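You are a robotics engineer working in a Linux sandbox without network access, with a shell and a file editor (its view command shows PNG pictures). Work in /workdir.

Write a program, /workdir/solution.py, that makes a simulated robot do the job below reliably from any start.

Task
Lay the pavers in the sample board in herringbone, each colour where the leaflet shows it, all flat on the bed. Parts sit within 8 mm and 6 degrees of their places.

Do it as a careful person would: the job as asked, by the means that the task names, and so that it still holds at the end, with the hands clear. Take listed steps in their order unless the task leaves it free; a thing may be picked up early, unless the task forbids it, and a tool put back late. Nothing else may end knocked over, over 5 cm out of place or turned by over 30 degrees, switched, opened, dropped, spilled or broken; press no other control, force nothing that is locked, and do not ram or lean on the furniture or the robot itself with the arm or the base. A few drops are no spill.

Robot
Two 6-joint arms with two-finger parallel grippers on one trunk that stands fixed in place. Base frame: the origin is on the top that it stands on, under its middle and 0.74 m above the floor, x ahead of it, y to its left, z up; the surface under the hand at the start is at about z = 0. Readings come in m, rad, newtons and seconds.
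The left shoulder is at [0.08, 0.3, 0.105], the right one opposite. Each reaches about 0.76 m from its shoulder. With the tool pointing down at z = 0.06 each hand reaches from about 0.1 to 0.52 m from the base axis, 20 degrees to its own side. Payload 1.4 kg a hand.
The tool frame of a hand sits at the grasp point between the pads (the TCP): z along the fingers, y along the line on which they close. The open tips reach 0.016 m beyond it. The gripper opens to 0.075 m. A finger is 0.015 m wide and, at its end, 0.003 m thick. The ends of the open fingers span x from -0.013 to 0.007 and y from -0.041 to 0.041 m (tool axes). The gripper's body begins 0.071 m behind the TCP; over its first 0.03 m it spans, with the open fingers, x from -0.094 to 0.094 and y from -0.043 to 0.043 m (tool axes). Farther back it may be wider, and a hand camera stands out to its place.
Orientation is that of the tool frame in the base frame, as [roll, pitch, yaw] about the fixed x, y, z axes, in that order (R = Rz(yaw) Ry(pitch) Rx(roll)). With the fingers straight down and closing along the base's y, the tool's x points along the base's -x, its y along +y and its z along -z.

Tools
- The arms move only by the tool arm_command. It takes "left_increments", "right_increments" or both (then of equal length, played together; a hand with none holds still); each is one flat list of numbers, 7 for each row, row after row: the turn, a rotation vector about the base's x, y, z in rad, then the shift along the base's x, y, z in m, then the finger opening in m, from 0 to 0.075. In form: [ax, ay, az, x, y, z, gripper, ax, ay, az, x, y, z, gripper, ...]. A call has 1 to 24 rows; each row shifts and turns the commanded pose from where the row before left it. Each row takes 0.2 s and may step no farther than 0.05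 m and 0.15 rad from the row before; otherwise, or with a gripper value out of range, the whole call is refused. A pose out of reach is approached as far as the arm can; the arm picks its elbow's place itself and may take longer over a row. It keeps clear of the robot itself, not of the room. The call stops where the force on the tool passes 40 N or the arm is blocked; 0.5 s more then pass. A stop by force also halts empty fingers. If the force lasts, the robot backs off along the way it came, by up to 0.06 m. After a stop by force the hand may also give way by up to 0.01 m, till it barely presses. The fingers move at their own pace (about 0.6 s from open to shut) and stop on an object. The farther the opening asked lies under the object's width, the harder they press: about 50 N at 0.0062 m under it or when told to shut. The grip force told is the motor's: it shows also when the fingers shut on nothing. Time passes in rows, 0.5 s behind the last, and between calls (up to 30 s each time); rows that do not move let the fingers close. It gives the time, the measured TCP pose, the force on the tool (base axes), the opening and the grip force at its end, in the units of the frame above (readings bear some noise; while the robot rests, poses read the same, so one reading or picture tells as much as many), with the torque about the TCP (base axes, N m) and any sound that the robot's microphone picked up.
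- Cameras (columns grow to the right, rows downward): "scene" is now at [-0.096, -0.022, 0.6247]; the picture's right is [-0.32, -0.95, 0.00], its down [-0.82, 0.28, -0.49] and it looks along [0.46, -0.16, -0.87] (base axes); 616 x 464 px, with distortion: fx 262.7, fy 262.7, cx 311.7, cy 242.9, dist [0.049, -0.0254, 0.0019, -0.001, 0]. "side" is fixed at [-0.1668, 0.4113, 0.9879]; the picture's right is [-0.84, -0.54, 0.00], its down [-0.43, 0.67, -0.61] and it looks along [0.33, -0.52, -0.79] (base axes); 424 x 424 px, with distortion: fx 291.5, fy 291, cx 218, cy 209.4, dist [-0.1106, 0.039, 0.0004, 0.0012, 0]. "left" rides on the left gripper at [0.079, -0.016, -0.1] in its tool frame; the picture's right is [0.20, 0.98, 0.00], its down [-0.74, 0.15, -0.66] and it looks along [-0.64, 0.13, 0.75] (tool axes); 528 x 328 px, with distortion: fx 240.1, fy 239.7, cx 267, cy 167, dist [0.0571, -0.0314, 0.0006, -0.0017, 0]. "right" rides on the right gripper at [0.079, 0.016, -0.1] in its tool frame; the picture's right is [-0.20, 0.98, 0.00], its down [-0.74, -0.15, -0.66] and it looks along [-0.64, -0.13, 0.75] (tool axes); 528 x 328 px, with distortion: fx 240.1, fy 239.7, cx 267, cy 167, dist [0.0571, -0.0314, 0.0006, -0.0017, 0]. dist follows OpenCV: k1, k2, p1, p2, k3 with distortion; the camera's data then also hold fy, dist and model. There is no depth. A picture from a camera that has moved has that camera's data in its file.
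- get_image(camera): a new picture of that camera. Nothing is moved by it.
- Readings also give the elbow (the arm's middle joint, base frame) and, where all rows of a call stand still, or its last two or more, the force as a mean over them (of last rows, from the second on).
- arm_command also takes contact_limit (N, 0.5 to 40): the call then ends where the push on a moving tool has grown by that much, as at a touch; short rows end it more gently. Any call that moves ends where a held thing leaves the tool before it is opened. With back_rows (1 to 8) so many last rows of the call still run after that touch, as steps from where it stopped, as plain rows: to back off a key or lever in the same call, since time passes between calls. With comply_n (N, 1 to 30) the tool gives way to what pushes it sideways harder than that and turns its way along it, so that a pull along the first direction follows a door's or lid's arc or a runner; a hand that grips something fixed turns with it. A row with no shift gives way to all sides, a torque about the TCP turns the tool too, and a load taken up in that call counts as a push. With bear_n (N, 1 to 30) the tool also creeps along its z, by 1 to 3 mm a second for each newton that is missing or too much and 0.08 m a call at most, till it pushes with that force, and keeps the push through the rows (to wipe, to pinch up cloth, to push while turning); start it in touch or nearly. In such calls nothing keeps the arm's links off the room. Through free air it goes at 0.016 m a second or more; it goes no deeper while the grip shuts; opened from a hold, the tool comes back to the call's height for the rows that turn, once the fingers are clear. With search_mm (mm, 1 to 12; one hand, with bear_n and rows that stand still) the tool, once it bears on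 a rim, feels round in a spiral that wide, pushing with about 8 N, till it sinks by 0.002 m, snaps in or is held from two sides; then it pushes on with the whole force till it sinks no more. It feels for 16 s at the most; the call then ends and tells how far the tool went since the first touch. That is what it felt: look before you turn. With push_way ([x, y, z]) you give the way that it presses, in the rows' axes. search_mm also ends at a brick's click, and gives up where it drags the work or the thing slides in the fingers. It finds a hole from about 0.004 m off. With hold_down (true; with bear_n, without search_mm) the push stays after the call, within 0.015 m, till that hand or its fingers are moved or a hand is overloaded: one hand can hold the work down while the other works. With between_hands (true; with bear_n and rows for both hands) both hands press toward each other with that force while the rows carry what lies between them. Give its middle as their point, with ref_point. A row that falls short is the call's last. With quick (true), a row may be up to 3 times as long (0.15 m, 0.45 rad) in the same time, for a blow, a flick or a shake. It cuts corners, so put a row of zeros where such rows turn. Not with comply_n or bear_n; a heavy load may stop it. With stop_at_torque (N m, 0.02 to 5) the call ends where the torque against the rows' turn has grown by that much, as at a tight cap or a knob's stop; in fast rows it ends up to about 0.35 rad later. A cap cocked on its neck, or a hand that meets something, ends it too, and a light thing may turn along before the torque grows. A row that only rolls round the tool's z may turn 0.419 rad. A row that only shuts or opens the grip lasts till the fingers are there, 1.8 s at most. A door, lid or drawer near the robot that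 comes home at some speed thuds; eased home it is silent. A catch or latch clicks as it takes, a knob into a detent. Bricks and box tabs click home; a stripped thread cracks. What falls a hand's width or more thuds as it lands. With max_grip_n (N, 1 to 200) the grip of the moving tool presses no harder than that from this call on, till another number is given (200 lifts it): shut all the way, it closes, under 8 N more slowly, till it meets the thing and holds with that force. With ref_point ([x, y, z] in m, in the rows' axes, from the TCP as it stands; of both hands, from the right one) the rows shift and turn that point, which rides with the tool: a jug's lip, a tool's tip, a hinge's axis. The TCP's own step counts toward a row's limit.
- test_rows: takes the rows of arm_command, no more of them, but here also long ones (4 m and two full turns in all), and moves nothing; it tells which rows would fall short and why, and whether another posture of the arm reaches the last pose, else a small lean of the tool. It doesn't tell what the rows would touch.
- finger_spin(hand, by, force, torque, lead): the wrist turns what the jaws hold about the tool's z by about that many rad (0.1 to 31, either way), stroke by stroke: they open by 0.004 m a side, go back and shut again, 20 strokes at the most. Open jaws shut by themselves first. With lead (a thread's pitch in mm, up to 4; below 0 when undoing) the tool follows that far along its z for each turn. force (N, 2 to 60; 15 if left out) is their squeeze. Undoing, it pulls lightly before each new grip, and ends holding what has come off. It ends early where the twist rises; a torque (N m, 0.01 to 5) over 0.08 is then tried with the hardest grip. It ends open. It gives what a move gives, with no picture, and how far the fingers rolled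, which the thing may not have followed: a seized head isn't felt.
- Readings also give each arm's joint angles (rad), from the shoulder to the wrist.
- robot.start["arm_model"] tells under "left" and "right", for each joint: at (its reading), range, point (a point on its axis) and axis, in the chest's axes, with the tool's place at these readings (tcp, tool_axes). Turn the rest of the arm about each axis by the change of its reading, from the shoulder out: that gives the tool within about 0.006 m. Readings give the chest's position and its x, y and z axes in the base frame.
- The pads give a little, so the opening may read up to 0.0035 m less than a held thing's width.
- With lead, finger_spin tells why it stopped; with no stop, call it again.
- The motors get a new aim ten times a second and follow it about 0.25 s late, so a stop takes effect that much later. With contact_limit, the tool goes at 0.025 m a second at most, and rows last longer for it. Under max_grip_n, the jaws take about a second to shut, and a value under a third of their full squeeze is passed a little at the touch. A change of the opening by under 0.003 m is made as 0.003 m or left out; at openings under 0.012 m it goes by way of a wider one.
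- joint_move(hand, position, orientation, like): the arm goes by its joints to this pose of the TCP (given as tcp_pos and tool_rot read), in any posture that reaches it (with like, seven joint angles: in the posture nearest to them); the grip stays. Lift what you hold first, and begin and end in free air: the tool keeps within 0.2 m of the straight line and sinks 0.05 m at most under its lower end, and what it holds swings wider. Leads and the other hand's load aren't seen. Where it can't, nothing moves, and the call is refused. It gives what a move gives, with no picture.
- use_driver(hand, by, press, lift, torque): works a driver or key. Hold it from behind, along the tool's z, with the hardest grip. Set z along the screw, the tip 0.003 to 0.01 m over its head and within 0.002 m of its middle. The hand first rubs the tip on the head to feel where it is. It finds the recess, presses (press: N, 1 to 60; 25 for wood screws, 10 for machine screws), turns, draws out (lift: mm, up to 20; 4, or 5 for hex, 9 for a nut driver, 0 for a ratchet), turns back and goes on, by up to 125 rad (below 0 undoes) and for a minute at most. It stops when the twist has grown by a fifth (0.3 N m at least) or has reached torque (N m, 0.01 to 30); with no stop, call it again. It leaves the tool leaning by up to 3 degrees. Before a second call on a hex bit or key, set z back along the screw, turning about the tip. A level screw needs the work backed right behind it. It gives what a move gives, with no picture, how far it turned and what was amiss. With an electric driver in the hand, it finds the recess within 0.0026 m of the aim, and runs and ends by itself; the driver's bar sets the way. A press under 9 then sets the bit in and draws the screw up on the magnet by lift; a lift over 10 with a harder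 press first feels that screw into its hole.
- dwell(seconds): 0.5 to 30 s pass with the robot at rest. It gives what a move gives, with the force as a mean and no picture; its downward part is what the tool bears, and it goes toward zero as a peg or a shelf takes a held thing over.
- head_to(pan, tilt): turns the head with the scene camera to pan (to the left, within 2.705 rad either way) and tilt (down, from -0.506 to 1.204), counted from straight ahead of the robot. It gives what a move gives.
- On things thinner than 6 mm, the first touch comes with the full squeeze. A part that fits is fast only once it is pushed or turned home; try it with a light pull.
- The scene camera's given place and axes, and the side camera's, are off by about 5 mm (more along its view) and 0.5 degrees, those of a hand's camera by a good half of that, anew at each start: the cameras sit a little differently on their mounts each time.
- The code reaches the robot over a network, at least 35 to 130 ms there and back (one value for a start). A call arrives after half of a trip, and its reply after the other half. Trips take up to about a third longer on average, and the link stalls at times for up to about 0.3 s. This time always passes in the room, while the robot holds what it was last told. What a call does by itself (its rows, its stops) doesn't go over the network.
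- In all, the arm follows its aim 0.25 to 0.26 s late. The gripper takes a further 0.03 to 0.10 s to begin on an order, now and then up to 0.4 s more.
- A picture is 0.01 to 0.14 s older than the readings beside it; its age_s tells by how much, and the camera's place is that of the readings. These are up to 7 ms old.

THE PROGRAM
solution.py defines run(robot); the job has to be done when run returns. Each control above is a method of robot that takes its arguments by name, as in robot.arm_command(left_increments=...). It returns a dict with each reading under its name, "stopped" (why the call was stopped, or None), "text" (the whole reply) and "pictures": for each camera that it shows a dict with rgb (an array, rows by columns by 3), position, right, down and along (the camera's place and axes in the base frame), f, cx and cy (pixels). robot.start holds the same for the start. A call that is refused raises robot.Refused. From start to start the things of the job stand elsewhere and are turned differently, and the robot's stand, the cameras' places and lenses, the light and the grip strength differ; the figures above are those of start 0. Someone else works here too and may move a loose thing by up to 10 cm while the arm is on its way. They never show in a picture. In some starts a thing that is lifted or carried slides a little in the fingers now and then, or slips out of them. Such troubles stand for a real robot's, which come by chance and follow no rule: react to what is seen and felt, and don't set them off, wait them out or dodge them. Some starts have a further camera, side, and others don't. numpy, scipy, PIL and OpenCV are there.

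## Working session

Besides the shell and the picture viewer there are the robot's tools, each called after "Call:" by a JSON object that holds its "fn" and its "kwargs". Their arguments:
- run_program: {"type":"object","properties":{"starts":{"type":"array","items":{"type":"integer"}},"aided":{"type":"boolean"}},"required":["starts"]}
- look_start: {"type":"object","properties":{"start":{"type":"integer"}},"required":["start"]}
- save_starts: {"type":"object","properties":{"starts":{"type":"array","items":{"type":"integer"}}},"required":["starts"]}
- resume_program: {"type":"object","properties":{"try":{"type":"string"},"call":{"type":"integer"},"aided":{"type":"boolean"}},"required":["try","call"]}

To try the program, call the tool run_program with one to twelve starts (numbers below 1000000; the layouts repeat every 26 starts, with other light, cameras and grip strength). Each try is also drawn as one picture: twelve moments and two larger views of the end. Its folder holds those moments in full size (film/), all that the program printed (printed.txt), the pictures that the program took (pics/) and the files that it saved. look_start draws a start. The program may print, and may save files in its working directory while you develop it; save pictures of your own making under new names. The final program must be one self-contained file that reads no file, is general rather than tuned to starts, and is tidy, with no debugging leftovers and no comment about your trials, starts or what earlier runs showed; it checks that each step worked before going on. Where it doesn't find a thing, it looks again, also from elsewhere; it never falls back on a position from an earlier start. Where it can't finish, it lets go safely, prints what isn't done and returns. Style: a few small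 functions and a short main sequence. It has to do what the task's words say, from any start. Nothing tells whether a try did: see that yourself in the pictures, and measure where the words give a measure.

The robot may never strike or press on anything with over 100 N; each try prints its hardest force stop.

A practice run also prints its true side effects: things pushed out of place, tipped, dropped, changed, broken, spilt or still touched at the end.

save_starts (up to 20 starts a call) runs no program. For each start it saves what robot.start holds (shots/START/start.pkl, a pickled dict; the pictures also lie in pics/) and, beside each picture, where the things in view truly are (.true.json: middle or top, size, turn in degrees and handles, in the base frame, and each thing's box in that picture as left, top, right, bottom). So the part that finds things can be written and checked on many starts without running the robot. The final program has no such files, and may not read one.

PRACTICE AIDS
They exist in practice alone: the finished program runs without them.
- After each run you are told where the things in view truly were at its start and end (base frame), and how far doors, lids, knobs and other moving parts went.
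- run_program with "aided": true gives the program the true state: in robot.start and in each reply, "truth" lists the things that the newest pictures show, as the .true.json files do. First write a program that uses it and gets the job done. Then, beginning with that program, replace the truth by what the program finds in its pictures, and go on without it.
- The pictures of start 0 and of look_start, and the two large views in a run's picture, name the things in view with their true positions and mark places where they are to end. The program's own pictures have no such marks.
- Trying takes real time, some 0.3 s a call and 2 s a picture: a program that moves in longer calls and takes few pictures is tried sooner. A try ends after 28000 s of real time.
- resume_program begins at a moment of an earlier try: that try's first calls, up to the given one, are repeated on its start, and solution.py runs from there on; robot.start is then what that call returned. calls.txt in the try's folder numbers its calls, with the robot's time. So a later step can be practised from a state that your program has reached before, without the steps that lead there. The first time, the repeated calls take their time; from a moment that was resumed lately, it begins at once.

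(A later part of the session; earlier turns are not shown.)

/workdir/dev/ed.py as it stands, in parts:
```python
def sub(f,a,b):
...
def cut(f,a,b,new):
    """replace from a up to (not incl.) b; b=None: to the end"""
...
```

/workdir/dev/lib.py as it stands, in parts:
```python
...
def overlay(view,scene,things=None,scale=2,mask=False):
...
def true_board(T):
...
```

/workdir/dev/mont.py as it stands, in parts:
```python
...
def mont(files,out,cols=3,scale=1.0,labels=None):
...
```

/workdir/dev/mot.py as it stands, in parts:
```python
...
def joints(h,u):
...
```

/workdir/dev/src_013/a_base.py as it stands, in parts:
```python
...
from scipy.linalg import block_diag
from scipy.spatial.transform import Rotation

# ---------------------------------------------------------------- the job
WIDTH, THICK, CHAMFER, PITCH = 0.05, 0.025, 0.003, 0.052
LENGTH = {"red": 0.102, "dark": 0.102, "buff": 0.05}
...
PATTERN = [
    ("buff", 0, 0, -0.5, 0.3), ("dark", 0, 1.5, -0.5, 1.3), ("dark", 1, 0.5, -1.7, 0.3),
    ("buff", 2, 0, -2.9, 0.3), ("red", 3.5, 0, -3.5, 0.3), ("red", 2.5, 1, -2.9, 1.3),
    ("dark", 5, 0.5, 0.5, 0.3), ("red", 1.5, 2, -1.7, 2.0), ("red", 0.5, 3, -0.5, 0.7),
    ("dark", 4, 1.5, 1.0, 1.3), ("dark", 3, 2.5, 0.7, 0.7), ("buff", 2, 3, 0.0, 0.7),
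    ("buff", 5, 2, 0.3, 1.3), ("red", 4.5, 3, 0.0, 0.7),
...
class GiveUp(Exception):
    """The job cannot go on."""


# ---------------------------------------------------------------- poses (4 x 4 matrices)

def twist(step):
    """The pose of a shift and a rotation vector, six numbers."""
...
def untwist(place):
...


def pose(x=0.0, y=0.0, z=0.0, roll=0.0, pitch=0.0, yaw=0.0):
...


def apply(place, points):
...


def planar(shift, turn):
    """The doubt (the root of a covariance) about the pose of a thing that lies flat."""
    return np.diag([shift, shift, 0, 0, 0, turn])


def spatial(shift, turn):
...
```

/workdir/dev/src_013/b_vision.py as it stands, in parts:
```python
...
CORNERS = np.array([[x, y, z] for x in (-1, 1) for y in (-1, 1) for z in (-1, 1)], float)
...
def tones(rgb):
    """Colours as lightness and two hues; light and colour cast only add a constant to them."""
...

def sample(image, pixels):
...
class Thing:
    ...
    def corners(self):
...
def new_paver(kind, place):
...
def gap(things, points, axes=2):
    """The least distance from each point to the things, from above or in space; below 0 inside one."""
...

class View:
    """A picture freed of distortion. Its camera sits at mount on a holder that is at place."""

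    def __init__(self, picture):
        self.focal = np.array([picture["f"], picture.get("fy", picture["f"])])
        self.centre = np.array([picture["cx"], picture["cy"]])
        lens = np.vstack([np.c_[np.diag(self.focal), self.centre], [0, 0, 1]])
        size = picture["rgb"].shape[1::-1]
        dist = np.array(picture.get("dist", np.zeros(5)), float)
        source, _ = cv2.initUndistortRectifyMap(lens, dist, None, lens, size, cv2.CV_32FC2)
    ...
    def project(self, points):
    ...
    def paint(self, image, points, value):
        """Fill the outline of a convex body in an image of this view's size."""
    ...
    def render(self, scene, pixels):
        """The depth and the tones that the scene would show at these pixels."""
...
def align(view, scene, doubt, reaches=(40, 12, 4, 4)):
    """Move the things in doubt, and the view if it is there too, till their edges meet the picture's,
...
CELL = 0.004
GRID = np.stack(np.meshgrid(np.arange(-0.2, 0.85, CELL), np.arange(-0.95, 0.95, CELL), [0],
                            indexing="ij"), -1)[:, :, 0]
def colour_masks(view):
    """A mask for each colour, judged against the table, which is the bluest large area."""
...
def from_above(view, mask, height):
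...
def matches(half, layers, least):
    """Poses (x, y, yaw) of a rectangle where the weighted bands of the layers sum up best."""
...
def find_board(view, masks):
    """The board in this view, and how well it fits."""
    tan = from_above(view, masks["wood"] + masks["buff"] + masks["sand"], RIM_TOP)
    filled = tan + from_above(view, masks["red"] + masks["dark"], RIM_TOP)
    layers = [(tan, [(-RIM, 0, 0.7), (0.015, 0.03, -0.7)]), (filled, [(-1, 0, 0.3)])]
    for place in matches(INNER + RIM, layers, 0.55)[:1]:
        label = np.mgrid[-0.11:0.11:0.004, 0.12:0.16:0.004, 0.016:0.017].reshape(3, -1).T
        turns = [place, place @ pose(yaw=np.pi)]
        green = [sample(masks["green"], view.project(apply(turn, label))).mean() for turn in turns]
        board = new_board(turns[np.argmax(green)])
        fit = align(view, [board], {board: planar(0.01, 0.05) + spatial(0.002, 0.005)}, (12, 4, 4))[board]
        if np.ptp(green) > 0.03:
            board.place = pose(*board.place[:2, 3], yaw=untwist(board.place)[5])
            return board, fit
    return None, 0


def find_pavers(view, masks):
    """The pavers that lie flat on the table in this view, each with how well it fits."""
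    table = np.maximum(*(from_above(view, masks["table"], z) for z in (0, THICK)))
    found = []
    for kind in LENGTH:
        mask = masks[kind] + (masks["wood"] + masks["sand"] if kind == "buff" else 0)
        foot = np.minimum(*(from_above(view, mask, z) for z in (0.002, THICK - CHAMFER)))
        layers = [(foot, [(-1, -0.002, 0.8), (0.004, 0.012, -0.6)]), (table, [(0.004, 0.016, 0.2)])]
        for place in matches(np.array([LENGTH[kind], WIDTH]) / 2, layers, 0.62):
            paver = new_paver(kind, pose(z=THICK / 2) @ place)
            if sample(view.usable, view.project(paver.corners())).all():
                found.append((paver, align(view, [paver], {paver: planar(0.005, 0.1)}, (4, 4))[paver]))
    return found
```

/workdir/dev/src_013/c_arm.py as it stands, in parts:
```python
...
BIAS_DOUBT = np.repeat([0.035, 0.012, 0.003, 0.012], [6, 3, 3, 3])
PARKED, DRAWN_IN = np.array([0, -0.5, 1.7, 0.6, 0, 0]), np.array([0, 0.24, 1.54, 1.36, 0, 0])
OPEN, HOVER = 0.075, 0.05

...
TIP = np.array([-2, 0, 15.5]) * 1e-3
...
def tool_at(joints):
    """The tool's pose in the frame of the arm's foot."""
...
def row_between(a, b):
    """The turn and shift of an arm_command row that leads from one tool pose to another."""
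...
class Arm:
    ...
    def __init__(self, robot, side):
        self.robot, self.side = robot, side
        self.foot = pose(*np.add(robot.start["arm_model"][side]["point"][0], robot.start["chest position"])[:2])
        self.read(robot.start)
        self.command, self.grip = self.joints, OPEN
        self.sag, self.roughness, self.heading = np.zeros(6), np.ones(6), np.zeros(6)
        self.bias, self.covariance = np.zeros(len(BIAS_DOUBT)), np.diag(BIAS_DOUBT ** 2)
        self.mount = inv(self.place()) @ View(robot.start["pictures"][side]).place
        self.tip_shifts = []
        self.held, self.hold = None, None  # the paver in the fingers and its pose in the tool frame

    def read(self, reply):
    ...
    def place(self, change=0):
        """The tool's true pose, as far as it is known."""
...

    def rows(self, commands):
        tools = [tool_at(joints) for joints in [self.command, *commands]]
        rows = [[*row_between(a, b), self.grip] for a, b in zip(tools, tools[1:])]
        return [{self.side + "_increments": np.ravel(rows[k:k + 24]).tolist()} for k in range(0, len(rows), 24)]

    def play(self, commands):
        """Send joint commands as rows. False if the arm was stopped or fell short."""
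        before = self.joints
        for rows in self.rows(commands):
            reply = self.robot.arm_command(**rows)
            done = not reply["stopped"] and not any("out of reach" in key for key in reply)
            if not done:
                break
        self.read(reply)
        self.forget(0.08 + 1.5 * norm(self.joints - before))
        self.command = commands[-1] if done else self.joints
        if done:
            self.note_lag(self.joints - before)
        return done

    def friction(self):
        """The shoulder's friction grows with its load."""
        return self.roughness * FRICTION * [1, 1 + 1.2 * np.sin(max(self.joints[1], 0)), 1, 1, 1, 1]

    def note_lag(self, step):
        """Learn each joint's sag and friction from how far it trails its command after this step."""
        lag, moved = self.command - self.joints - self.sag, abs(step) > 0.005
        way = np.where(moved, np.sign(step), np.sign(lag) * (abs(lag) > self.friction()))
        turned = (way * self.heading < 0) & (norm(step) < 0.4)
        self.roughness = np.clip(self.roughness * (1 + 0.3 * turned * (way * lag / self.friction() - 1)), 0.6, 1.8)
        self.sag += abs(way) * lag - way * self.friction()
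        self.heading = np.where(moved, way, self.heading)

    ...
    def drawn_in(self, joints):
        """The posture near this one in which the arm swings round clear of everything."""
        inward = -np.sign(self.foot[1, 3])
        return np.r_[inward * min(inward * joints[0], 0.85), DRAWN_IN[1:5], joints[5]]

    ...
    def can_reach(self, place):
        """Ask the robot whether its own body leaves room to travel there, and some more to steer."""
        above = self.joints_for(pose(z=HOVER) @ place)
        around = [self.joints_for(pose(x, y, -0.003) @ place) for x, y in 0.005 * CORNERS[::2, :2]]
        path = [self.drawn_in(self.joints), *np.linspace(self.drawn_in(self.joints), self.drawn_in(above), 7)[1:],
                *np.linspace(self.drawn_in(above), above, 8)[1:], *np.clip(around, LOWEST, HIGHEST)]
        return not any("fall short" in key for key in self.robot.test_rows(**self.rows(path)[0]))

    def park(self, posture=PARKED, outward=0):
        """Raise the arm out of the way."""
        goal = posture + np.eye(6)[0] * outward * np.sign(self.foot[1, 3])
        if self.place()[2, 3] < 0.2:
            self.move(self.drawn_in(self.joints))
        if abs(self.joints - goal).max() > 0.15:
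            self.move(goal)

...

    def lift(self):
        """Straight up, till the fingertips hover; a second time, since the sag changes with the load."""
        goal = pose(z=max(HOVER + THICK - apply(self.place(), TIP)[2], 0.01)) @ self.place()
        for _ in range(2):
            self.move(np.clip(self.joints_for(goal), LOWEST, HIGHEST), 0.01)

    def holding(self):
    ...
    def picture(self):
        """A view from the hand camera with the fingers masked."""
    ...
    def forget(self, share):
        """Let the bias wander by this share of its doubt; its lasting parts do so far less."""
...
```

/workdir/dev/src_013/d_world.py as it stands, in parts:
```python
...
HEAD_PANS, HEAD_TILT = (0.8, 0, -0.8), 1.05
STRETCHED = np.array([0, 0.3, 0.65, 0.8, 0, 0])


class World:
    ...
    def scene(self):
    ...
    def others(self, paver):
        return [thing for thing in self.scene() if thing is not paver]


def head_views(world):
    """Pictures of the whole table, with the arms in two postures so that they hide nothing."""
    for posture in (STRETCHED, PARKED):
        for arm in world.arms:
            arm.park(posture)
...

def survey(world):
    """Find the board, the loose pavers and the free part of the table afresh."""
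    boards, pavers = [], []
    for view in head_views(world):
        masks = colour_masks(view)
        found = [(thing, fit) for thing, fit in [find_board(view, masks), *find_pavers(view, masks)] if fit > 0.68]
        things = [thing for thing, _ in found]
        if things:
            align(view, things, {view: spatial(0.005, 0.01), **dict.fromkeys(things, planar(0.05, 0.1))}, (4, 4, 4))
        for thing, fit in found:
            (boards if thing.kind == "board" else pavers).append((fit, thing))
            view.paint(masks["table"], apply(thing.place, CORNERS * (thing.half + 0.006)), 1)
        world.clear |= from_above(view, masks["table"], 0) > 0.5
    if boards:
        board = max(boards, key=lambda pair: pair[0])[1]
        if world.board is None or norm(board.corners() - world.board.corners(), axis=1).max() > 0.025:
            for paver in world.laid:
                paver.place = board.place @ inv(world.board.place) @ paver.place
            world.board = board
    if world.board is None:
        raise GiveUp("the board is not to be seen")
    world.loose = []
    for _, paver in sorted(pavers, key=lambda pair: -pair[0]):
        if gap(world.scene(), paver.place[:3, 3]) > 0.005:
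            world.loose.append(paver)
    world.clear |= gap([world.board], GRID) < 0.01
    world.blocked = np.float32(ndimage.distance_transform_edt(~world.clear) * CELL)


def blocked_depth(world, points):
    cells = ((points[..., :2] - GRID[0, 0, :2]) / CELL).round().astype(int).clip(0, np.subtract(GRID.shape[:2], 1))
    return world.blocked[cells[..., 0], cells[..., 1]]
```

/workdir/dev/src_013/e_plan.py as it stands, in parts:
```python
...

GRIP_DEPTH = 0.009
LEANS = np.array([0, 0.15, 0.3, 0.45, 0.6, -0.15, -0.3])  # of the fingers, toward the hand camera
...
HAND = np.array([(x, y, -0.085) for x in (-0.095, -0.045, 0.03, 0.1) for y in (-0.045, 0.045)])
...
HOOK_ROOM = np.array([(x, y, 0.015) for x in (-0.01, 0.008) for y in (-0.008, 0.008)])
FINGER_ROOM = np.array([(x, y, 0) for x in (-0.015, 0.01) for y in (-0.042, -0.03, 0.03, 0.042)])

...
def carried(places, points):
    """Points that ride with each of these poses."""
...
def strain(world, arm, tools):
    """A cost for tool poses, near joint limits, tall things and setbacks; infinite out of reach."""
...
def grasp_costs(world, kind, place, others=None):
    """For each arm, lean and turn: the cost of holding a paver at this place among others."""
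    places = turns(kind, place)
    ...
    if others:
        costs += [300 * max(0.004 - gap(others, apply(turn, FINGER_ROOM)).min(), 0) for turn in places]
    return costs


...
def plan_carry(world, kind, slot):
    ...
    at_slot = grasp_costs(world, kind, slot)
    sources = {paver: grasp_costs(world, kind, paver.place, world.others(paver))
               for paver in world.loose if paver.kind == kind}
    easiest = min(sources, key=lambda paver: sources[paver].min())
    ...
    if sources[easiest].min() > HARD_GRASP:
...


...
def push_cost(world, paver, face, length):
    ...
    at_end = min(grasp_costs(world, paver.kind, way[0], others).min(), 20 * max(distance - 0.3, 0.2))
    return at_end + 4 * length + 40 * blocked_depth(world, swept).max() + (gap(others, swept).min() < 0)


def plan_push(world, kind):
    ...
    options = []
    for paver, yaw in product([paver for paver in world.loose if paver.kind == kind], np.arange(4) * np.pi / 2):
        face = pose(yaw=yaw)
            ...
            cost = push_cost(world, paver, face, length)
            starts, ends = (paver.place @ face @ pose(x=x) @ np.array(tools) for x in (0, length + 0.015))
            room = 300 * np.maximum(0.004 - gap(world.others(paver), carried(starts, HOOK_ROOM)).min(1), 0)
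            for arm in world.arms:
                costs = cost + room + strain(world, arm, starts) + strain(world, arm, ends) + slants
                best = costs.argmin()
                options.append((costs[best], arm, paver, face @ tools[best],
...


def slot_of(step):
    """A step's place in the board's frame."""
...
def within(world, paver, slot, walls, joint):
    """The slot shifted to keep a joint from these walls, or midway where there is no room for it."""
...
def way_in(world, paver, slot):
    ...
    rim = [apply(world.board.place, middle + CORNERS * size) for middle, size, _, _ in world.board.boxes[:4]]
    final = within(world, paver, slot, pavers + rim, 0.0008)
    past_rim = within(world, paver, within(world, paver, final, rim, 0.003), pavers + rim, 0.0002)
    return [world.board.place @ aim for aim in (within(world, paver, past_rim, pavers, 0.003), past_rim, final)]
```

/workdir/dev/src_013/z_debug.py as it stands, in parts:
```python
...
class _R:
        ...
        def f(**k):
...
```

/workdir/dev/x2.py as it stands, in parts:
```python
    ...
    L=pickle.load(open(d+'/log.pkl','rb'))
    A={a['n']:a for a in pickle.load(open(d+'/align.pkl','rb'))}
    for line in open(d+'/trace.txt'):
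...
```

```bash
cd /workdir && cat > dev/x4.py <<'E'
exec(open('dev/lib.py').read())
L=pickle.load(open('runs/013_start13/log.pkl','rb'));ims=[]
for n in range(576,599):
    if L[n][0]!='get_image': continue
    v=View(L[n][2]['pictures']['scene']);m=colour_masks(v);ps=find_pavers(v,m)
    print(n,[(p.kind,np.round(p.place[:2,3],3).tolist(),round(f,2)) for p,f in ps])
    c=v.project(np.array([.5,.52,0])).astype(int)*3
    if 150<c[0]<1700 and c[1]>150:
        im=overlay(v,[p for p,f in ps],scale=3);ims.append(cv2.resize(im[c[1]-150:c[1]+150,c[0]-150:c[0]+150],None,fx=1.5,fy=1.5))
print([(t['centre'],t['yaw'],t['tilt']) for t in L[589][2]['truth']+L[592][2]['truth']+L[595][2]['truth'] if t['centre'][1]>.47])
mont(ims,'/tmp/a.png',4,1)
E
python dev/x4.py
```

```text
581 [('dark', [0.472, -0.025], np.float64(0.88)), ('dark', [0.424, 0.177], np.float64(0.28)), ('dark', [0.845, -0.33], np.float64(0.36)), ('dark', [0.847, 0.021], np.float64(0.35)), ('dark', [0.067, -0.254], np.float64(0.42)), ('dark', [0.846, -0.278], np.float64(0.28)), ('dark', [0.847, -0.709], np.float64(0.34)), ('dark', [0.003, -0.024], np.float64(0.41)), ('buff', [0.343, -0.105], np.float64(0.88)), ('buff', [0.26, 0.158], np.float64(0.48))]
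584 [('red', [0.451, 0.265], np.float64(0.56)), ('red', [0.312, 0.394], np.float64(0.62)), ('dark', [0.472, -0.025], np.float64(0.89)), ('dark', [0.425, 0.186], np.float64(0.23)), ('dark', [0.844, 0.014], np.float64(0.42)), ('dark', [0.843, -0.025], np.float64(0.44)), ('dark', [0.843, -0.066], np.float64(0.43)), ('dark', [0.843, -0.11], np.float64(0.42)), ('dark', [0.842, -0.15], np.float64(0.43)), ('dark', [0.843, -0.185], np.float64(0.37)), ('buff', [0.343, -0.104], np.float64(0.88)), ('buff', [0.45, 0.456], np.float64(0.47)), ('buff', [0.451, 0.346], np.float64(0.37)), ('buff', [0.121, 0.446], np.float64(0.45)), ('buff', [0.26, 0.161], np.float64(0.48))]
587 [('red', [0.45, 0.265], np.float64(0.62)), ('red', [0.337, 0.367], np.float64(0.63)), ('dark', [0.47, -0.022], np.float64(0.89)), ('dark', [0.423, 0.179], np.float64(0.19)), ('dark', [0.066, 0.255], np.float64(0.4)), ('dark', [0.026, 0.011], np.float64(0.35)), ('dark', [0.07, 0.371], np.float64(0.33)), ('buff', [0.341, -0.102], np.float64(0.9)), ('buff', [0.122, 0.449], np.float64(0.79)), ('buff', [0.45, 0.343], np.float64(0.43)), ('buff', [0.447, 0.448], np.float64(0.46)), ('buff', [0.261, 0.16], np.float64(0.47))]
592 [('red', [0.286, 0.427], np.float64(0.49)), ('red', [0.45, 0.265], np.float64(0.64)), ('dark', [0.47, -0.022], np.float64(0.89)), ('dark', [0.423, 0.18], np.float64(0.24)), ('dark', [0.049, 0.257], np.float64(0.38)), ('dark', [0.016, 0.018], np.float64(0.29)), ('dark', [0.475, 0.517], np.float64(0.49)), ('dark', [0.05, 0.34], np.float64(0.34)), ('dark', [0.619, 0.526], np.float64(0.29)), ('buff', [0.341, -0.102], np.float64(0.9)), ('buff', [0.448, 0.456], np.float64(0.47)), ('buff', [0.45, 0.348], np.float64(0.36)), ('buff', [0.261, 0.16], np.float64(0.45))]
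595 [('red', [0.285, 0.426], np.float64(0.61)), ('red', [0.45, 0.265], np.float64(0.59)), ('dark', [0.472, -0.024], np.float64(0.89)), ('dark', [0.845, 0.01], np.float64(0.35)), ('dark', [0.845, -0.047], np.float64(0.23)), ('dark', [0.425, 0.184], np.float64(0.28)), ('dark', [0.844, 0.637], np.float64(0.4)), ('dark', [0.019, -0.013], np.float64(0.31)), ('dark', [0.475, 0.515], np.float64(0.51)), ('dark', [0.069, -0.252], np.float64(0.42)), ('buff', [0.343, -0.104], np.float64(0.88)), ('buff', [0.45, 0.455], np.float64(0.44)), ('buff', [0.451, 0.348], np.float64(0.41)), ('buff', [0.716, 0.834], np.float64(0.42)), ('buff', [0.261, 0.161], np.float64(0.43))]
598 [('dark', [0.472, -0.025], np.float64(0.88)), ('dark', [0.424, 0.177], np.float64(0.31)), ('dark', [0.847, 0.022], np.float64(0.28)), ('dark', [0.068, -0.253], np.float64(0.39)), ('dark', [0.845, -0.335], np.float64(0.32)), ('dark', [0.847, -0.283], np.float64(0.25)), ('dark', [0.846, -0.231], np.float64(0.31)), ('dark', [0.0, -0.026], np.float64(0.42)), ('buff', [0.343, -0.106], np.float64(0.87)), ('buff', [0.26, 0.158], np.float64(0.5))]
[([0.526, 0.515, 0.013], 130.0, 0), ([0.468, 0.505, 0.013], 130.0, 0), ([0.526, 0.515, 0.013], 130.0, 0), ([0.468, 0.505, 0.013], 130.0, 0), ([0.526, 0.515, 0.013], 130.0, 0), ([0.468, 0.505, 0.013], 130.0, 0)]
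```

View /tmp/a.png

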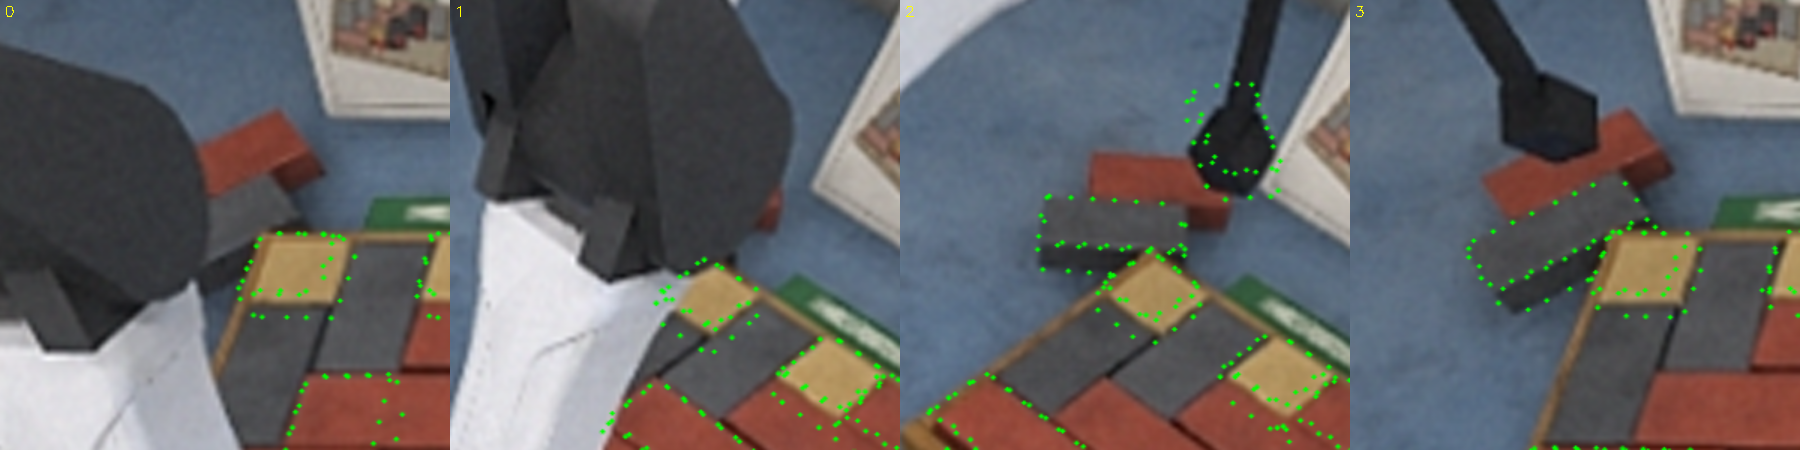

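```bash
cd /workdir && awk '$1>=645 && $1<=718' runs/013_start24/trace.txt | grep -v "align" | cut -c1-230; awk '$1>=855 && $1<=873' runs/013_start0/trace.txt | grep -v "align" | cut -c1-230;  awk '$1>=640 && $1<=654' runs/013_start7/trace.txt | grep -v "align" | cut -c1-230
```

```text
 645  842.1   test ["row 11, 12, 13, 14, 15, 16, 17, 18 (row 11: the arm would meet the robot's body; short by 0.012 m an"]
 646  842.1   test []
 646  842.1 !! refused
 647  842.1   test ["row 15, 16, 17, 18 (row 15: the arm would meet the robot's body; short by 0.025 m and 0.0 rad; no cl"]
 648  842.1   test []
 648  842.1 !! refused
 649  842.1   test ["row 12, 13, 14, 15, 16, 17, 18 (row 12: the arm would meet the robot's body; short by 0.005 m and 0."]
 650  842.1   test []
 650  842.1 !! refused
 651  842.1   test ["row 11, 12, 13, 14, 15, 16, 17, 18 (row 11: the arm would meet the robot's body; short by 0.019 m an"]
 652  842.1   test []
 652  842.1 !! refused
 655  854.7   test []
 656  854.7   test []
 656  854.7 pick left red(0.003,-0.108,0.013,-24) lean -0.15 q [-97.1  33.8  80.1  62.6  11.0  72.6]
 659  864.6 !! left hand  row 11 (row 11: the arm would meet the other arm; short by 0.004 m and 0.017 rad)
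 660  865.4 !! left hand  row 1 (row 1: the arm would meet the other arm; short by 0.008 m and 0.0 rad)
 661  866.3 !! left hand  row 1 (row 1: the arm would meet the other arm; short by 0.006 m and 0.017 rad)
 662  867.1 !! left hand  row 1 (row 1: the arm would meet the other arm; short by 0.006 m and 0.017 rad)
 662  867.1 !! pick failed
 685  907.3 !! survey 1 + 13
 685  907.3 board(0.314,-0.297,0.000,177) red(0.003,-0.107,0.013,156)
 687  912.5   test []
 688  912.5   test []
 688  912.5 pick left red(0.003,-0.107,0.013,-24) lean -0.15 q [-97.2  33.7  80.3  62.7  11.0  73.2]
 694  925.3   go True tip [  2.7 -109.3  36.7] err [  2.9  -0.9   0.7] F [0.4, -0.8, 1.8]
 696  926.8   go True tip [ -0.7 -108.4  33.5] err [ -0.4   0.0  -2.5] F [0.4, -1.0, 0.4]
 698  928.7   go True tip [ -0.8 -109.9  18.0] err [ -0.6  -1.5   2.0] F [0.2, -0.4, 1.2]
 700  930.2   go True tip [ -0.2 -107.8  14.8] err [  0.2   0.6  -1.2] F [-0.2, -0.5, 0.3]
 703  934.3 !! left hand  row 7 (row 7: the arm would meet the other arm; short by 0.008 m and 0.0 rad)
 704  935.2 !! left hand  row 1 (row 1: the arm would meet the other arm; short by 0.018 m and 0.035 rad)
 705  935.2 picked hold [ -0.4  -0.7   2.2  -0.3  -9.1   0.0] tips [  3.3   1.6  -2.3] bias [  1.0   0.6   0.2   0.6  -2.9  -0.9] [  6.5   1.8  -0.0]
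 710  949.0   go True tip [ 99.5 -88.6  37.4] err [ -0.3   0.6   2.7] F [0.3, -0.2, -0.8]
 711  950.6   go True tip [ 99.7 -87.8  21.3] err [ -0.1   1.4   1.6] F [-0.6, 0.4, -1.0]
 716  956.7 !! relay True
 855 1118.8 lower 23 err [  0.1  -0.2  25.4  -0.2  -0.8   0.2] miss 0.4 aim [131.3 -25.5] lag [6, 34, 30, -43, -14, -28]
 860 1124.1 flat True top 1.0 fit 0.61 [ -1.1  -0.4  -0.4  -0.5   2.8  -0.9]
 860 1124.1 laid True -1.1,-2.5,0.8 | -0.7,-1.5,1.5 | -0.4,0.1,-0.4 | -0.4,0.2,-0.1 | -0.8,0.7,-0.2 | -0.6,1.2,-1.4 | -0.1,1.5,1.0 | -0.5,2.1,-1.2 | 1.3,-1.5,0.1 | 2.1,0.7,1.5 | 1.8,1.2,0.2 | -1.6,-0.3,-0.3 | 0.2,-0.2,-0.7
 860 1124.1 ==== FILL 14 ('red', 4.5, 3, 0.0, 0.7)
 861 1124.1   test []
 862 1124.1   test []
 862 1124.1 pick right red(0.059,-0.123,0.013,63) lean 0.30 q [ 78.2  11.1 120.8  67.2   5.5 -18.0]
 867 1134.6   go True tip [ 44.6 -126.8  37.9] err [  0.8  -0.8   1.9] F [1.2, 1.8, 0.1]
 870 1137.4 !! right hand row 3 (row 3: the arm would meet the robot's body; short by 0.004 m and 0.0 rad)
 870 1137.4   go False tip [ 42.3 -126.9  20.2] err [ -1.5  -0.8   4.2] F [0.3, 0.0, 1.5]
 872 1140.8 !! pick failed
 644  835.2 flat True top 0.7 fit 0.67 [ -0.3  -1.0  -1.5   1.0   2.0   0.2]
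 644  835.2 laid True 0.1,-0.1,-0.0 | 1.3,-2.2,0.1 | 0.4,1.4,0.0 | -1.4,1.8,-0.3 | -1.8,2.0,-0.2 | 2.5,0.4,-1.0 | 1.1,1.0,0.2 | -1.2,-1.6,-0.8 | -2.6,-1.5,0.4 | 3.1,-1.7,0.7 | 0.5,2.1,0.3
 644  835.2 ==== FILL 12 ('buff', 2, 3, 0.0, 0.7)
 645  835.2   test []
 646  835.2   test []
 646  835.2 pick left buff(0.172,0.224,0.013,40) lean -0.30 q [-40.3 -28.8 145.8  60.0  14.2  81.5]
 651  844.4 !! left hand  row 7 (row 7: the arm would meet the robot's body; short by 0.005 m and 0.0 rad)
 651  844.4   go False tip [165.3 225.8  39.7] err [  0.8  -0.3   3.7] F [1.4, -1.0, 0.0]
 653  847.5 !! pick failed
```

```bash
cd /workdir && cat > dev/x5.py <<'E'
exec(open('dev/lib.py').read())
# estimated against true offsets of the laid pavers from their nominal places, at the last look
for d in sys.argv[1:]:
    L=pickle.load(open(d+'/log.pkl','rb'));A=[a for a in pickle.load(open(d+'/align.pkl','rb')) if a['cam'] is not None and a['scene'][0][2] is not None]
    a=A[-1];T=[]
    for n in range(len(L)-1,a['n']-60,-1):
        for t in L[n][2].get('truth',[]):
            if not any(norm(np.subtract(t['centre'],o['centre']))<.02 and t['name']==o['name'] for o in T): T.append(t)
    B=true_board(T);o1=[];o2=[]
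    for i,s in enumerate([s for s in a['scene'][1:] if s[2] is not None]):
        M=inv(a['scene'][0][3])@s[3];nom=slot_of((*PATTERN[i][:3],0,0))[:2,3]
        t=min([t for t in T if 'paver' in t['name']],key=lambda t:norm(np.subtract(t['centre'],(B@M)[:3,3])))
        N=inv(B)@pose(*t['centre'],yaw=np.radians(t['yaw']));f=lambda M:'%3.0f%3.0f%3.0f'%(*((M[:2,3]-nom)*1e3),(np.degrees(np.arctan2(M[1,0],M[0,0]))+45)%90-45)
        o1.append(f(M));o2.append(f(N))
    print(d[-7:],'est ','|'.join(o1));print(d[-7:],'true','|'.join(o2))
E
python dev/x5.py runs/013_start{19,13,5,0,24,7}
```

```text
start19 est    1 -1  2| -0 -1 -0|  1  0  2|  0  1  0| -3  1  1|  1  3  1| -2  0  1| -3 -0 -0| -0 -1  0| -1  3  1|  1  1  0| -1  2 -0| -3 -1 -0|  1 -1  0
start19 true   1 -2  2| -0 -2 -0|  1 -0  3|  0 -0  1| -2 -0  1|  0  1  0| -1 -1  1| -2 -1  0|  0  0  0| -1  2 -0| -0  0  0| -2  1  0| -2 -2 -0| -1 -0  0
start13 est    1  0  1| -0 -1 -0|  0 -1  1| -2  2  0| -4  2 -0| -2  3 -0|  0 -1 -0| -3 -0 -0
start13 true   1 -0  1|  0  1  0| -0 -1  0| -2  2  0| -4  1  0| -2  3  0| -1 -2  0| -2  1  0
_start5 est    0  1 -2| -1  2 -0|  1 -1 -0|  2 -0  0|  0  1  1|  1 -1  0|  2 -1  1| -2  1 -0|  1  1  0| -1  1  1|  0 -1  0|  2  1  0|  1 -1  1
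_start5 true   0 -0 -3| -1  0  0|  2  0 -1|  2 -0  0| -0 -0  0|  0 -0  0| -0 -3  0| -3  2 -1| -1  2  0| -2  0  0| -1 -1  0| -2  2  0| -1 -1  1
_start0 est   -1 -2  1| -1 -1  2| -0  0 -0| -0  0 -0| -1  1 -0| -1  1 -1|  0  1  1| -0  2 -1|  1 -1  0|  2  1  1|  2  2 -0| -2 -0 -0|  2  2  0|  1  1  0
_start0 true   1 -3  1|  1 -1  1|  1  2  0|  0  1  0| -2  1  0| -1  3 -1| -1  1  1|  0  3  1|  1  0  0|  1  1  1|  1  3 -0| -1  1  0|  0  2 -1| -2  2  0
start24 est   -1  2  0| -2 -1  0| -2 -2 -1| -2 -0 -1| -4  0 -0| -4  2 -1|  0 -1  0| -3 -1 -1|  2 -2 -0| -2 -0  2|  1 -0  0|  2  0  1| -2  3  2| -2  0 -0
start24 true  -0  1 -0| -0 -1 -1| -1 -2 -1| -1  1 -1| -4 -1 -1| -3  2 -1|  0 -2 -0| -3  1 -1|  3  0  0| -2 -1  1| -0 -0 -0|  2  1  0| -2 -1  0| -2  1  0
_start7 est    1  1  0|  1 -2  0|  1  0  0| -1  1  0| -3  2 -0|  1  3 -0|  0  2  0| -1  1 -2|  0 -2  0|  1 -0  1| -1 -1 -0|  1 -0 -0| -2 -0  1
_start7 true   1  1 -1| -0  0 -1|  1  2 -0| -0  2 -1| -2  1  0|  0  2 -2| -1  1  0| -2  1 -1| -1  2  0|  0 -1  0| -1  0  0| -1  1 -1| -1 -1  0
```

```bash
cd /workdir && cat > /tmp/e1.py <<'E'
exec(open('dev/ed.py').read())
sub('src/a_base.py','''from scipy.spatial.transform import Rotation
''','''from scipy.spatial import ConvexHull
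from scipy.spatial.transform import Rotation
''')
sub('src/a_base.py','''    """The job cannot go on."""
''','''    """The job cannot go on."""


class Slipped(Exception):
    """The held paver has left the fingers."""
''')
sub('src/a_base.py','''def planar(shift, turn):''','''def yaw_of(place):
    return np.arctan2(place[1, 0], place[0, 0])


def flat(place, height):
    """The pose of a paver that lies level at this height, over the same spot."""
    return pose(*place[:2, 3], height + THICK / 2, yaw=yaw_of(place))


def planar(shift, turn):''')
f='src/b_vision.py'
sub(f,'''class View:
''','''def ground(things, points):
    """The height of what lies under each point."""
    return np.max([(thing.place[2, 3] + middle[2] + size[2])
                   * (abs(apply(inv(thing.place), points) - middle) < size)[:, :2].all(1)
                   for thing in things for middle, size, _, _ in thing.boxes], 0)


class View:
''')
sub(f,"yaw=untwist(board.place)[5])","yaw=yaw_of(board.place))")
s=open(f).read();s=s[:s.index('def find_pavers')]+'''def find_pavers(view, masks, known, doubt):
    """The pavers that lie flat on the table beside the known things, each with how well it fits."""
    table = np.maximum(*(from_above(view, masks["table"], z) for z in (0, THICK)))
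    found = []
    for kind in LENGTH:
        mask = masks[kind] + (masks["wood"] + masks["sand"] if kind == "buff" else 0)
        foot = np.minimum(*(from_above(view, mask, z) for z in (0.002, THICK - CHAMFER)))
        layers = [(foot, [(-1, -0.002, 0.8), (0.004, 0.012, -0.6)]), (table, [(0.004, 0.016, 0.2)])]
        for place in matches(np.array([LENGTH[kind], WIDTH]) / 2, layers, 0.55):
            paver = new_paver(kind, flat(place, 0))
            if gap(known, place[:3, 3]) > 0.01 and sample(view.usable, view.project(paver.corners())).all():
                found.append(paver)
    return {paver: align(view, known + found, {paver: doubt}, (4, 4))[paver] for paver in found}


def settle(paver, scene, x, y, yaw):
    """The pose in which the paver comes to rest on the scene at this spot."""
    sole = np.mgrid[-1:1:21j, -1:1:15j, :1].reshape(3, -1).T * (paver.half - 0.002)
    sole[:, 2] = ground(scene, apply(pose(x, y, yaw=yaw), sole))
    a, b, c, d = max((face for face in ConvexHull([*sole, (0, 0, -1)]).equations if face[2] > 0),
                     key=lambda face: face[3] / face[2])
    return pose(x, y, -d / c, -np.arcsin(b), np.arctan2(a, c), yaw) @ pose(z=THICK / 2)


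def find_fallen(view, scene, paver, lowest):
    """Search around the paver's last place, with its middle above lowest, for the resting pose that
    best explains the colours in the view. Gives how well the edges fit there."""
    rough = GRID[norm(GRID - paver.place[:3, 3] * [1, 1, 0], axis=2) < 0.14]
    pixels = view.project(rough + [0, 0, THICK])
    pixels = pixels[sample(view.usable, pixels) > 0]
    if len(pixels) < 300:
        return 0
    depth, expected = view.render(scene, pixels)
    seen = sample(tones(cv2.GaussianBlur(view.rgb, (0, 0), 1)), pixels)
    seen -= np.median(seen - expected, 0)
    unexplained = np.minimum(norm(seen - expected, axis=1), 0.5)

    def gain(spot):
        paver.place = settle(paver, scene, *spot)
        near, tone = view.render([paver], pixels)
        return (unexplained - np.minimum(norm(seen - tone, axis=1), 0.5)) @ (near < depth) \\
            if paver.place[2, 3] > lowest else -np.inf

    random, best = np.random.default_rng(0), [(0, [*paver.place[:2, 3], yaw_of(paver.place)])]
    best = [(gain(spot), spot) for _, spot in best]
    for spread in (0.03, 0.012, 0.006, 0.003, 0.0015):
        spots = [best[k % len(best)][1] + random.normal(size=3) * spread * [1, 1, 18] for k in range(300)]
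        best = sorted(best + [(gain(spot), spot) for spot in spots], key=lambda pair: -pair[0])[:15]
    paver.place = settle(paver, scene, *best[0][1])
    tilt = 0.3 * np.arccos(min(paver.place[2, 2], 1))
    return align(view, scene + [paver], {paver: planar(0.002, 0.04) + spatial(tilt / 100, tilt)}, (4, 4))[paver]
'''
open(f,'w').write(s)
f='src/c_arm.py'
sub(f,'''PARKED, DRAWN_IN = np.array([0, -0.5, 1.7, 0.6, 0, 0]), np.array([0, 0.24, 1.54, 1.36, 0, 0])
''','''# Postures; the first joint is counted outward.
PARKED, DRAWN_IN = np.array([0, -0.75, 1.6, 0.3, 0, 0]), np.array([0, 0.24, 1.54, 1.36, 0, 0])
STRETCHED, ASIDE = np.array([0, 0.3, 0.65, 0.8, 0, 0]), np.array([0.8, 0.1, 1.1, 0.7, 0, 0])
''')
cut(f,'    def rows(self','    def friction','''    def rows(self, commands):
        tools = [tool_at(joints) for joints in [self.command, *commands]]
        return np.array([row_between(a, b) for a, b in zip(tools, tools[1:])])

    def send(self, control, rows):
        return control(**{self.side + "_increments": np.c_[rows, [self.grip] * len(rows)].ravel().tolist()})

    def play(self, commands):
        """Send joint commands as rows, long ones in parts. False if the arm was stopped or fell short."""
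        before, rows = self.joints, self.rows(commands)
        parts = np.int32(np.maximum(norm(rows[:, :3], axis=1) / 0.148, norm(rows[:, 3:], axis=1) / 0.048)) + 1
        rows = np.repeat(rows / parts[:, None], parts, 0)
        for first in range(0, len(rows), 24):
            reply = self.send(self.robot.arm_command, rows[first:first + 24])
            done = not reply["stopped"] and not any("out of reach" in key for key in reply)
            if not done:
                break
        self.read(reply)
        self.forget(0.08 + 1.5 * norm(self.joints - before))
        self.command = commands[-1] if done else self.joints
        if done:
            self.note_lag(self.joints - before)
        if self.held and not self.holding():
            raise Slipped
        return done

''')
sub(f,"        self.sag += abs(way) * lag - way * self.friction()\n","        self.sag = np.clip(self.sag + abs(way) * lag - way * self.friction(), -0.06, 0.06)\n")
sub(f,"        inward = -np.sign(self.foot[1, 3])\n        return np.r_[inward * min(inward * joints[0], 0.85), DRAWN_IN[1:5], joints[5]]",
 "        return np.r_[self.outward * max(self.outward * joints[0], -0.85), DRAWN_IN[1:5], joints[5]]")
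sub(f,"        self.robot, self.side = robot, side\n","        self.robot, self.side, self.outward = robot, side, 1 if side == \"left\" else -1\n")
sub(f,"self.robot.test_rows(**self.rows(path)[0]))","self.send(self.robot.test_rows, self.rows(path)))")
cut(f,'    def park(','        if self.place()[2, 3] < 0.2','''    def park(self, posture):
        """Bring the arm to a posture, by way of drawing it in if it is low."""
        goal = posture * [self.outward, 1, 1, 1, 1, 1]
''')
sub(f,'''    def lift(self):
        """Straight up, till the fingertips hover; a second time, since the sag changes with the load."""
        goal = pose(z=max(HOVER + THICK - apply(self.place(), TIP)[2], 0.01)) @ self.place()
''','''    def tip(self):
        return apply(self.place(), TIP)

    def lift(self):
        """Straight up, till the fingertips hover; a second time, since the sag changes with the load."""
        goal = pose(z=max(HOVER + THICK - self.tip()[2], 0.01)) @ self.place()
''')
f='src/d_world.py'
sub(f,"STRETCHED = np.array([0, 0.3, 0.65, 0.8, 0, 0])\n","SURE_FIT = 0.68\n")
cut(f,'def survey(world):','def blocked_depth','''def hand_views(world):
    """Pictures from close above the table, as each hand sweeps round and back."""
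    for arm, other in zip(world.arms, world.arms[::-1]):
        other.park(ASIDE)
        arm.grip, yaws = OPEN, np.arange(-0.8, 1.7, 0.4)
        for yaw, roll in [*product(yaws, [1.4]), *product(yaws[::-1], [-1.4])]:
            arm.park(DRAWN_IN + [yaw, 0, 0, 0, 0, roll])
            yield arm.picture()


def place_board(world, views):
    """Take the board from the view that shows it best, unless it is still where it was."""
    board, fit = max((find_board(view, masks) for view, masks in views), key=lambda pair: pair[1])
    if fit > SURE_FIT and (not world.board or norm(board.corners() - world.board.corners(), axis=1).max() > 0.025):
        for paver in world.laid:
            paver.place = board.place @ inv(world.board.place) @ paver.place
        world.board = board


def add_loose(world, pavers):
    """Take in those of the pavers that are not known yet."""
    for paver in pavers:
        if gap(world.scene(), paver.place[:3, 3]) > 0.005 or paver.place[2, 3] > THICK / 2 + 0.002:
            world.loose.append(paver)


def survey(world):
    """Find the board, the loose pavers and the free part of the table afresh; hidden pavers stay as they were."""
    for _ in range(3):
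        views = [(view, colour_masks(view)) for view in head_views(world)]
        place_board(world, views)
        if world.board:
            break
    else:
        raise GiveUp("the board is not to be seen")
    known, fits, hidden = [world.board, *world.laid], {}, world.loose
    for view, masks in views:
        found = {p: fit for p, fit in find_pavers(view, masks, known, planar(0.005, 0.1)).items() if fit > SURE_FIT}
        if found:
            align(view, [*known, *found], {view: spatial(0.005, 0.01), **dict.fromkeys(found, planar(0.05, 0.1))}, (4, 4, 4))
        hidden = [p for p in hidden if sample(masks["table"], view.project(p.place[None, :3, 3])) < 0.5]
        for paver in found:
            view.paint(masks["table"], apply(paver.place, CORNERS * (paver.half + 0.006)), 1)
        world.clear |= from_above(view, masks["table"], 0) > 0.5
        fits.update(found)
    world.loose = []
    add_loose(world, [*sorted(fits, key=fits.get, reverse=True), *hidden])
    world.clear |= gap(world.scene(), GRID) < 0.012
    world.blocked = np.float32(ndimage.distance_transform_edt(~world.clear) * CELL)


def search(world, kind):
    """Look for a paver of this kind from the hands."""
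    for view in hand_views(world):
        fits = find_pavers(view, colour_masks(view), world.scene(), planar(0.005, 0.1) + spatial(0.004, 0.03))
        for paver in fits:
            paver.place = flat(paver.place, 0)
        add_loose(world, [paver for paver in fits if fits[paver] > SURE_FIT])
        if world.of_kind(kind):
            return


''')
sub(f,'''        return [thing for thing in self.scene() if thing is not paver]
''','''        return [thing for thing in self.scene() if thing is not paver]

    def of_kind(self, kind):
        """The loose pavers of a kind; those that lie on something have to go first."""
        pavers = [paver for paver in self.loose if paver.kind == kind]
        return [paver for paver in pavers if paver.place[2, 3] > THICK / 2 + 0.002] or pavers
''')
f='src/e_plan.py'
sub(f,"GRIP_DEPTH = 0.009","GRIP_DEPTH = 0.01")
sub(f,"FINGER_ROOM = np.array([(x, y, 0) for","FINGER_ROOM = np.array([(x, y, THICK / 2 - GRIP_DEPTH) for")
sub(f,"gap(others, apply(turn, FINGER_ROOM)).min()","gap(others, apply(turn, FINGER_ROOM), 3).min()")
sub(f,'''    sources = {paver: grasp_costs(world, kind, paver.place, world.others(paver))
               for paver in world.loose if paver.kind == kind}''','''    sources = {paver: grasp_costs(world, kind, paver.place, world.others(paver)) for paver in world.of_kind(kind)}''')
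sub(f,"(gap(others, swept).min() < 0)","4 * (gap(others, swept).min() < 0)")
sub(f,"product([paver for paver in world.loose if paver.kind == kind], np","product(world.of_kind(kind), np")
sub(f,'''            starts, ends = (paver.place @ face @ pose(x=x) @ np.array(tools) for x in (0, length + 0.015))
            room = 300 * np.maximum(0.004 - gap(world.others(paver), carried(starts, HOOK_ROOM)).min(1), 0)
            for arm in world.arms:
                costs = cost + room + strain(world, arm, starts) + strain(world, arm, ends) + slants
''','''            way = np.array([paver.place @ face @ pose(x=x) @ tools for x in np.linspace(0, length + 0.015, 5)])
            room = np.minimum(gap(world.others(paver), carried(way[0], HOOK_ROOM)).min(1),
                              gap(world.others(paver), carried(way, HAND), 3).min((0, 2)) - 0.012)
            for arm in world.arms:
                costs = cost + 300 * np.maximum(0.004 - room, 0) + strain(world, arm, way[::4]).sum(0) + slants
''')
sub(f,'''    final = within(world, paver, slot, pavers + rim, 0.0008)
    past_rim = within(world, paver, within(world, paver, final, rim, 0.003), pavers + rim, 0.0002)
    return [world.board.place @ aim for aim in (within(world, paver, past_rim, pavers, 0.003), past_rim, final)]
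''','''    aims = [slot]
    for walls, joint in ((pavers + rim, 0.0008), (rim, 0.0008), (rim, 0.003), (pavers + rim, 0.0002),
                         (rim, 0.0012), (pavers, 0.003)):
        aims.append(within(world, paver, aims[-1], walls, joint))
    return [world.board.place @ aims[k] for k in (6, 5, 2)]
''')
E
cat dev/ed.py; python /tmp/e1.py
```

```text
def sub(f,a,b):
    f='/workdir/src/'+f;s=open(f).read();assert s.count(a)>=1,(f,a);open(f,'w').write(s.replace(a,b,1))
def cut(f,a,b,new):
    """replace from a up to (not incl.) b; b=None: to the end"""
    f='/workdir/src/'+f;s=open(f).read();i=s.index(a);j=s.index(b,i+1) if b else len(s);open(f,'w').write(s[:i]+new+s[j:])Traceback (most recent call last):
  File "/tmp/e1.py", line 2, in <module>
    sub('src/a_base.py','''from scipy.spatial.transform import Rotation
    ~~~^^^^^^^^^^^^^^^^^^^^^^^^^^^^^^^^^^^^^^^^^^^^^^^^^^^^^^^^^^^^^^^^
    ''','''from scipy.spatial import ConvexHull
    ^^^^^^^^^^^^^^^^^^^^^^^^^^^^^^^^^^^^^^^^^^^
    from scipy.spatial.transform import Rotation
    ^^^^^^^^^^^^^^^^^^^^^^^^^^^^^^^^^^^^^^^^^^^^
    ''')
    ^^^^
  File "<string>", line 2, in sub
FileNotFoundError: [Errno 2] No such file or directory: '/workdir/src/src/a_base.py'
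```

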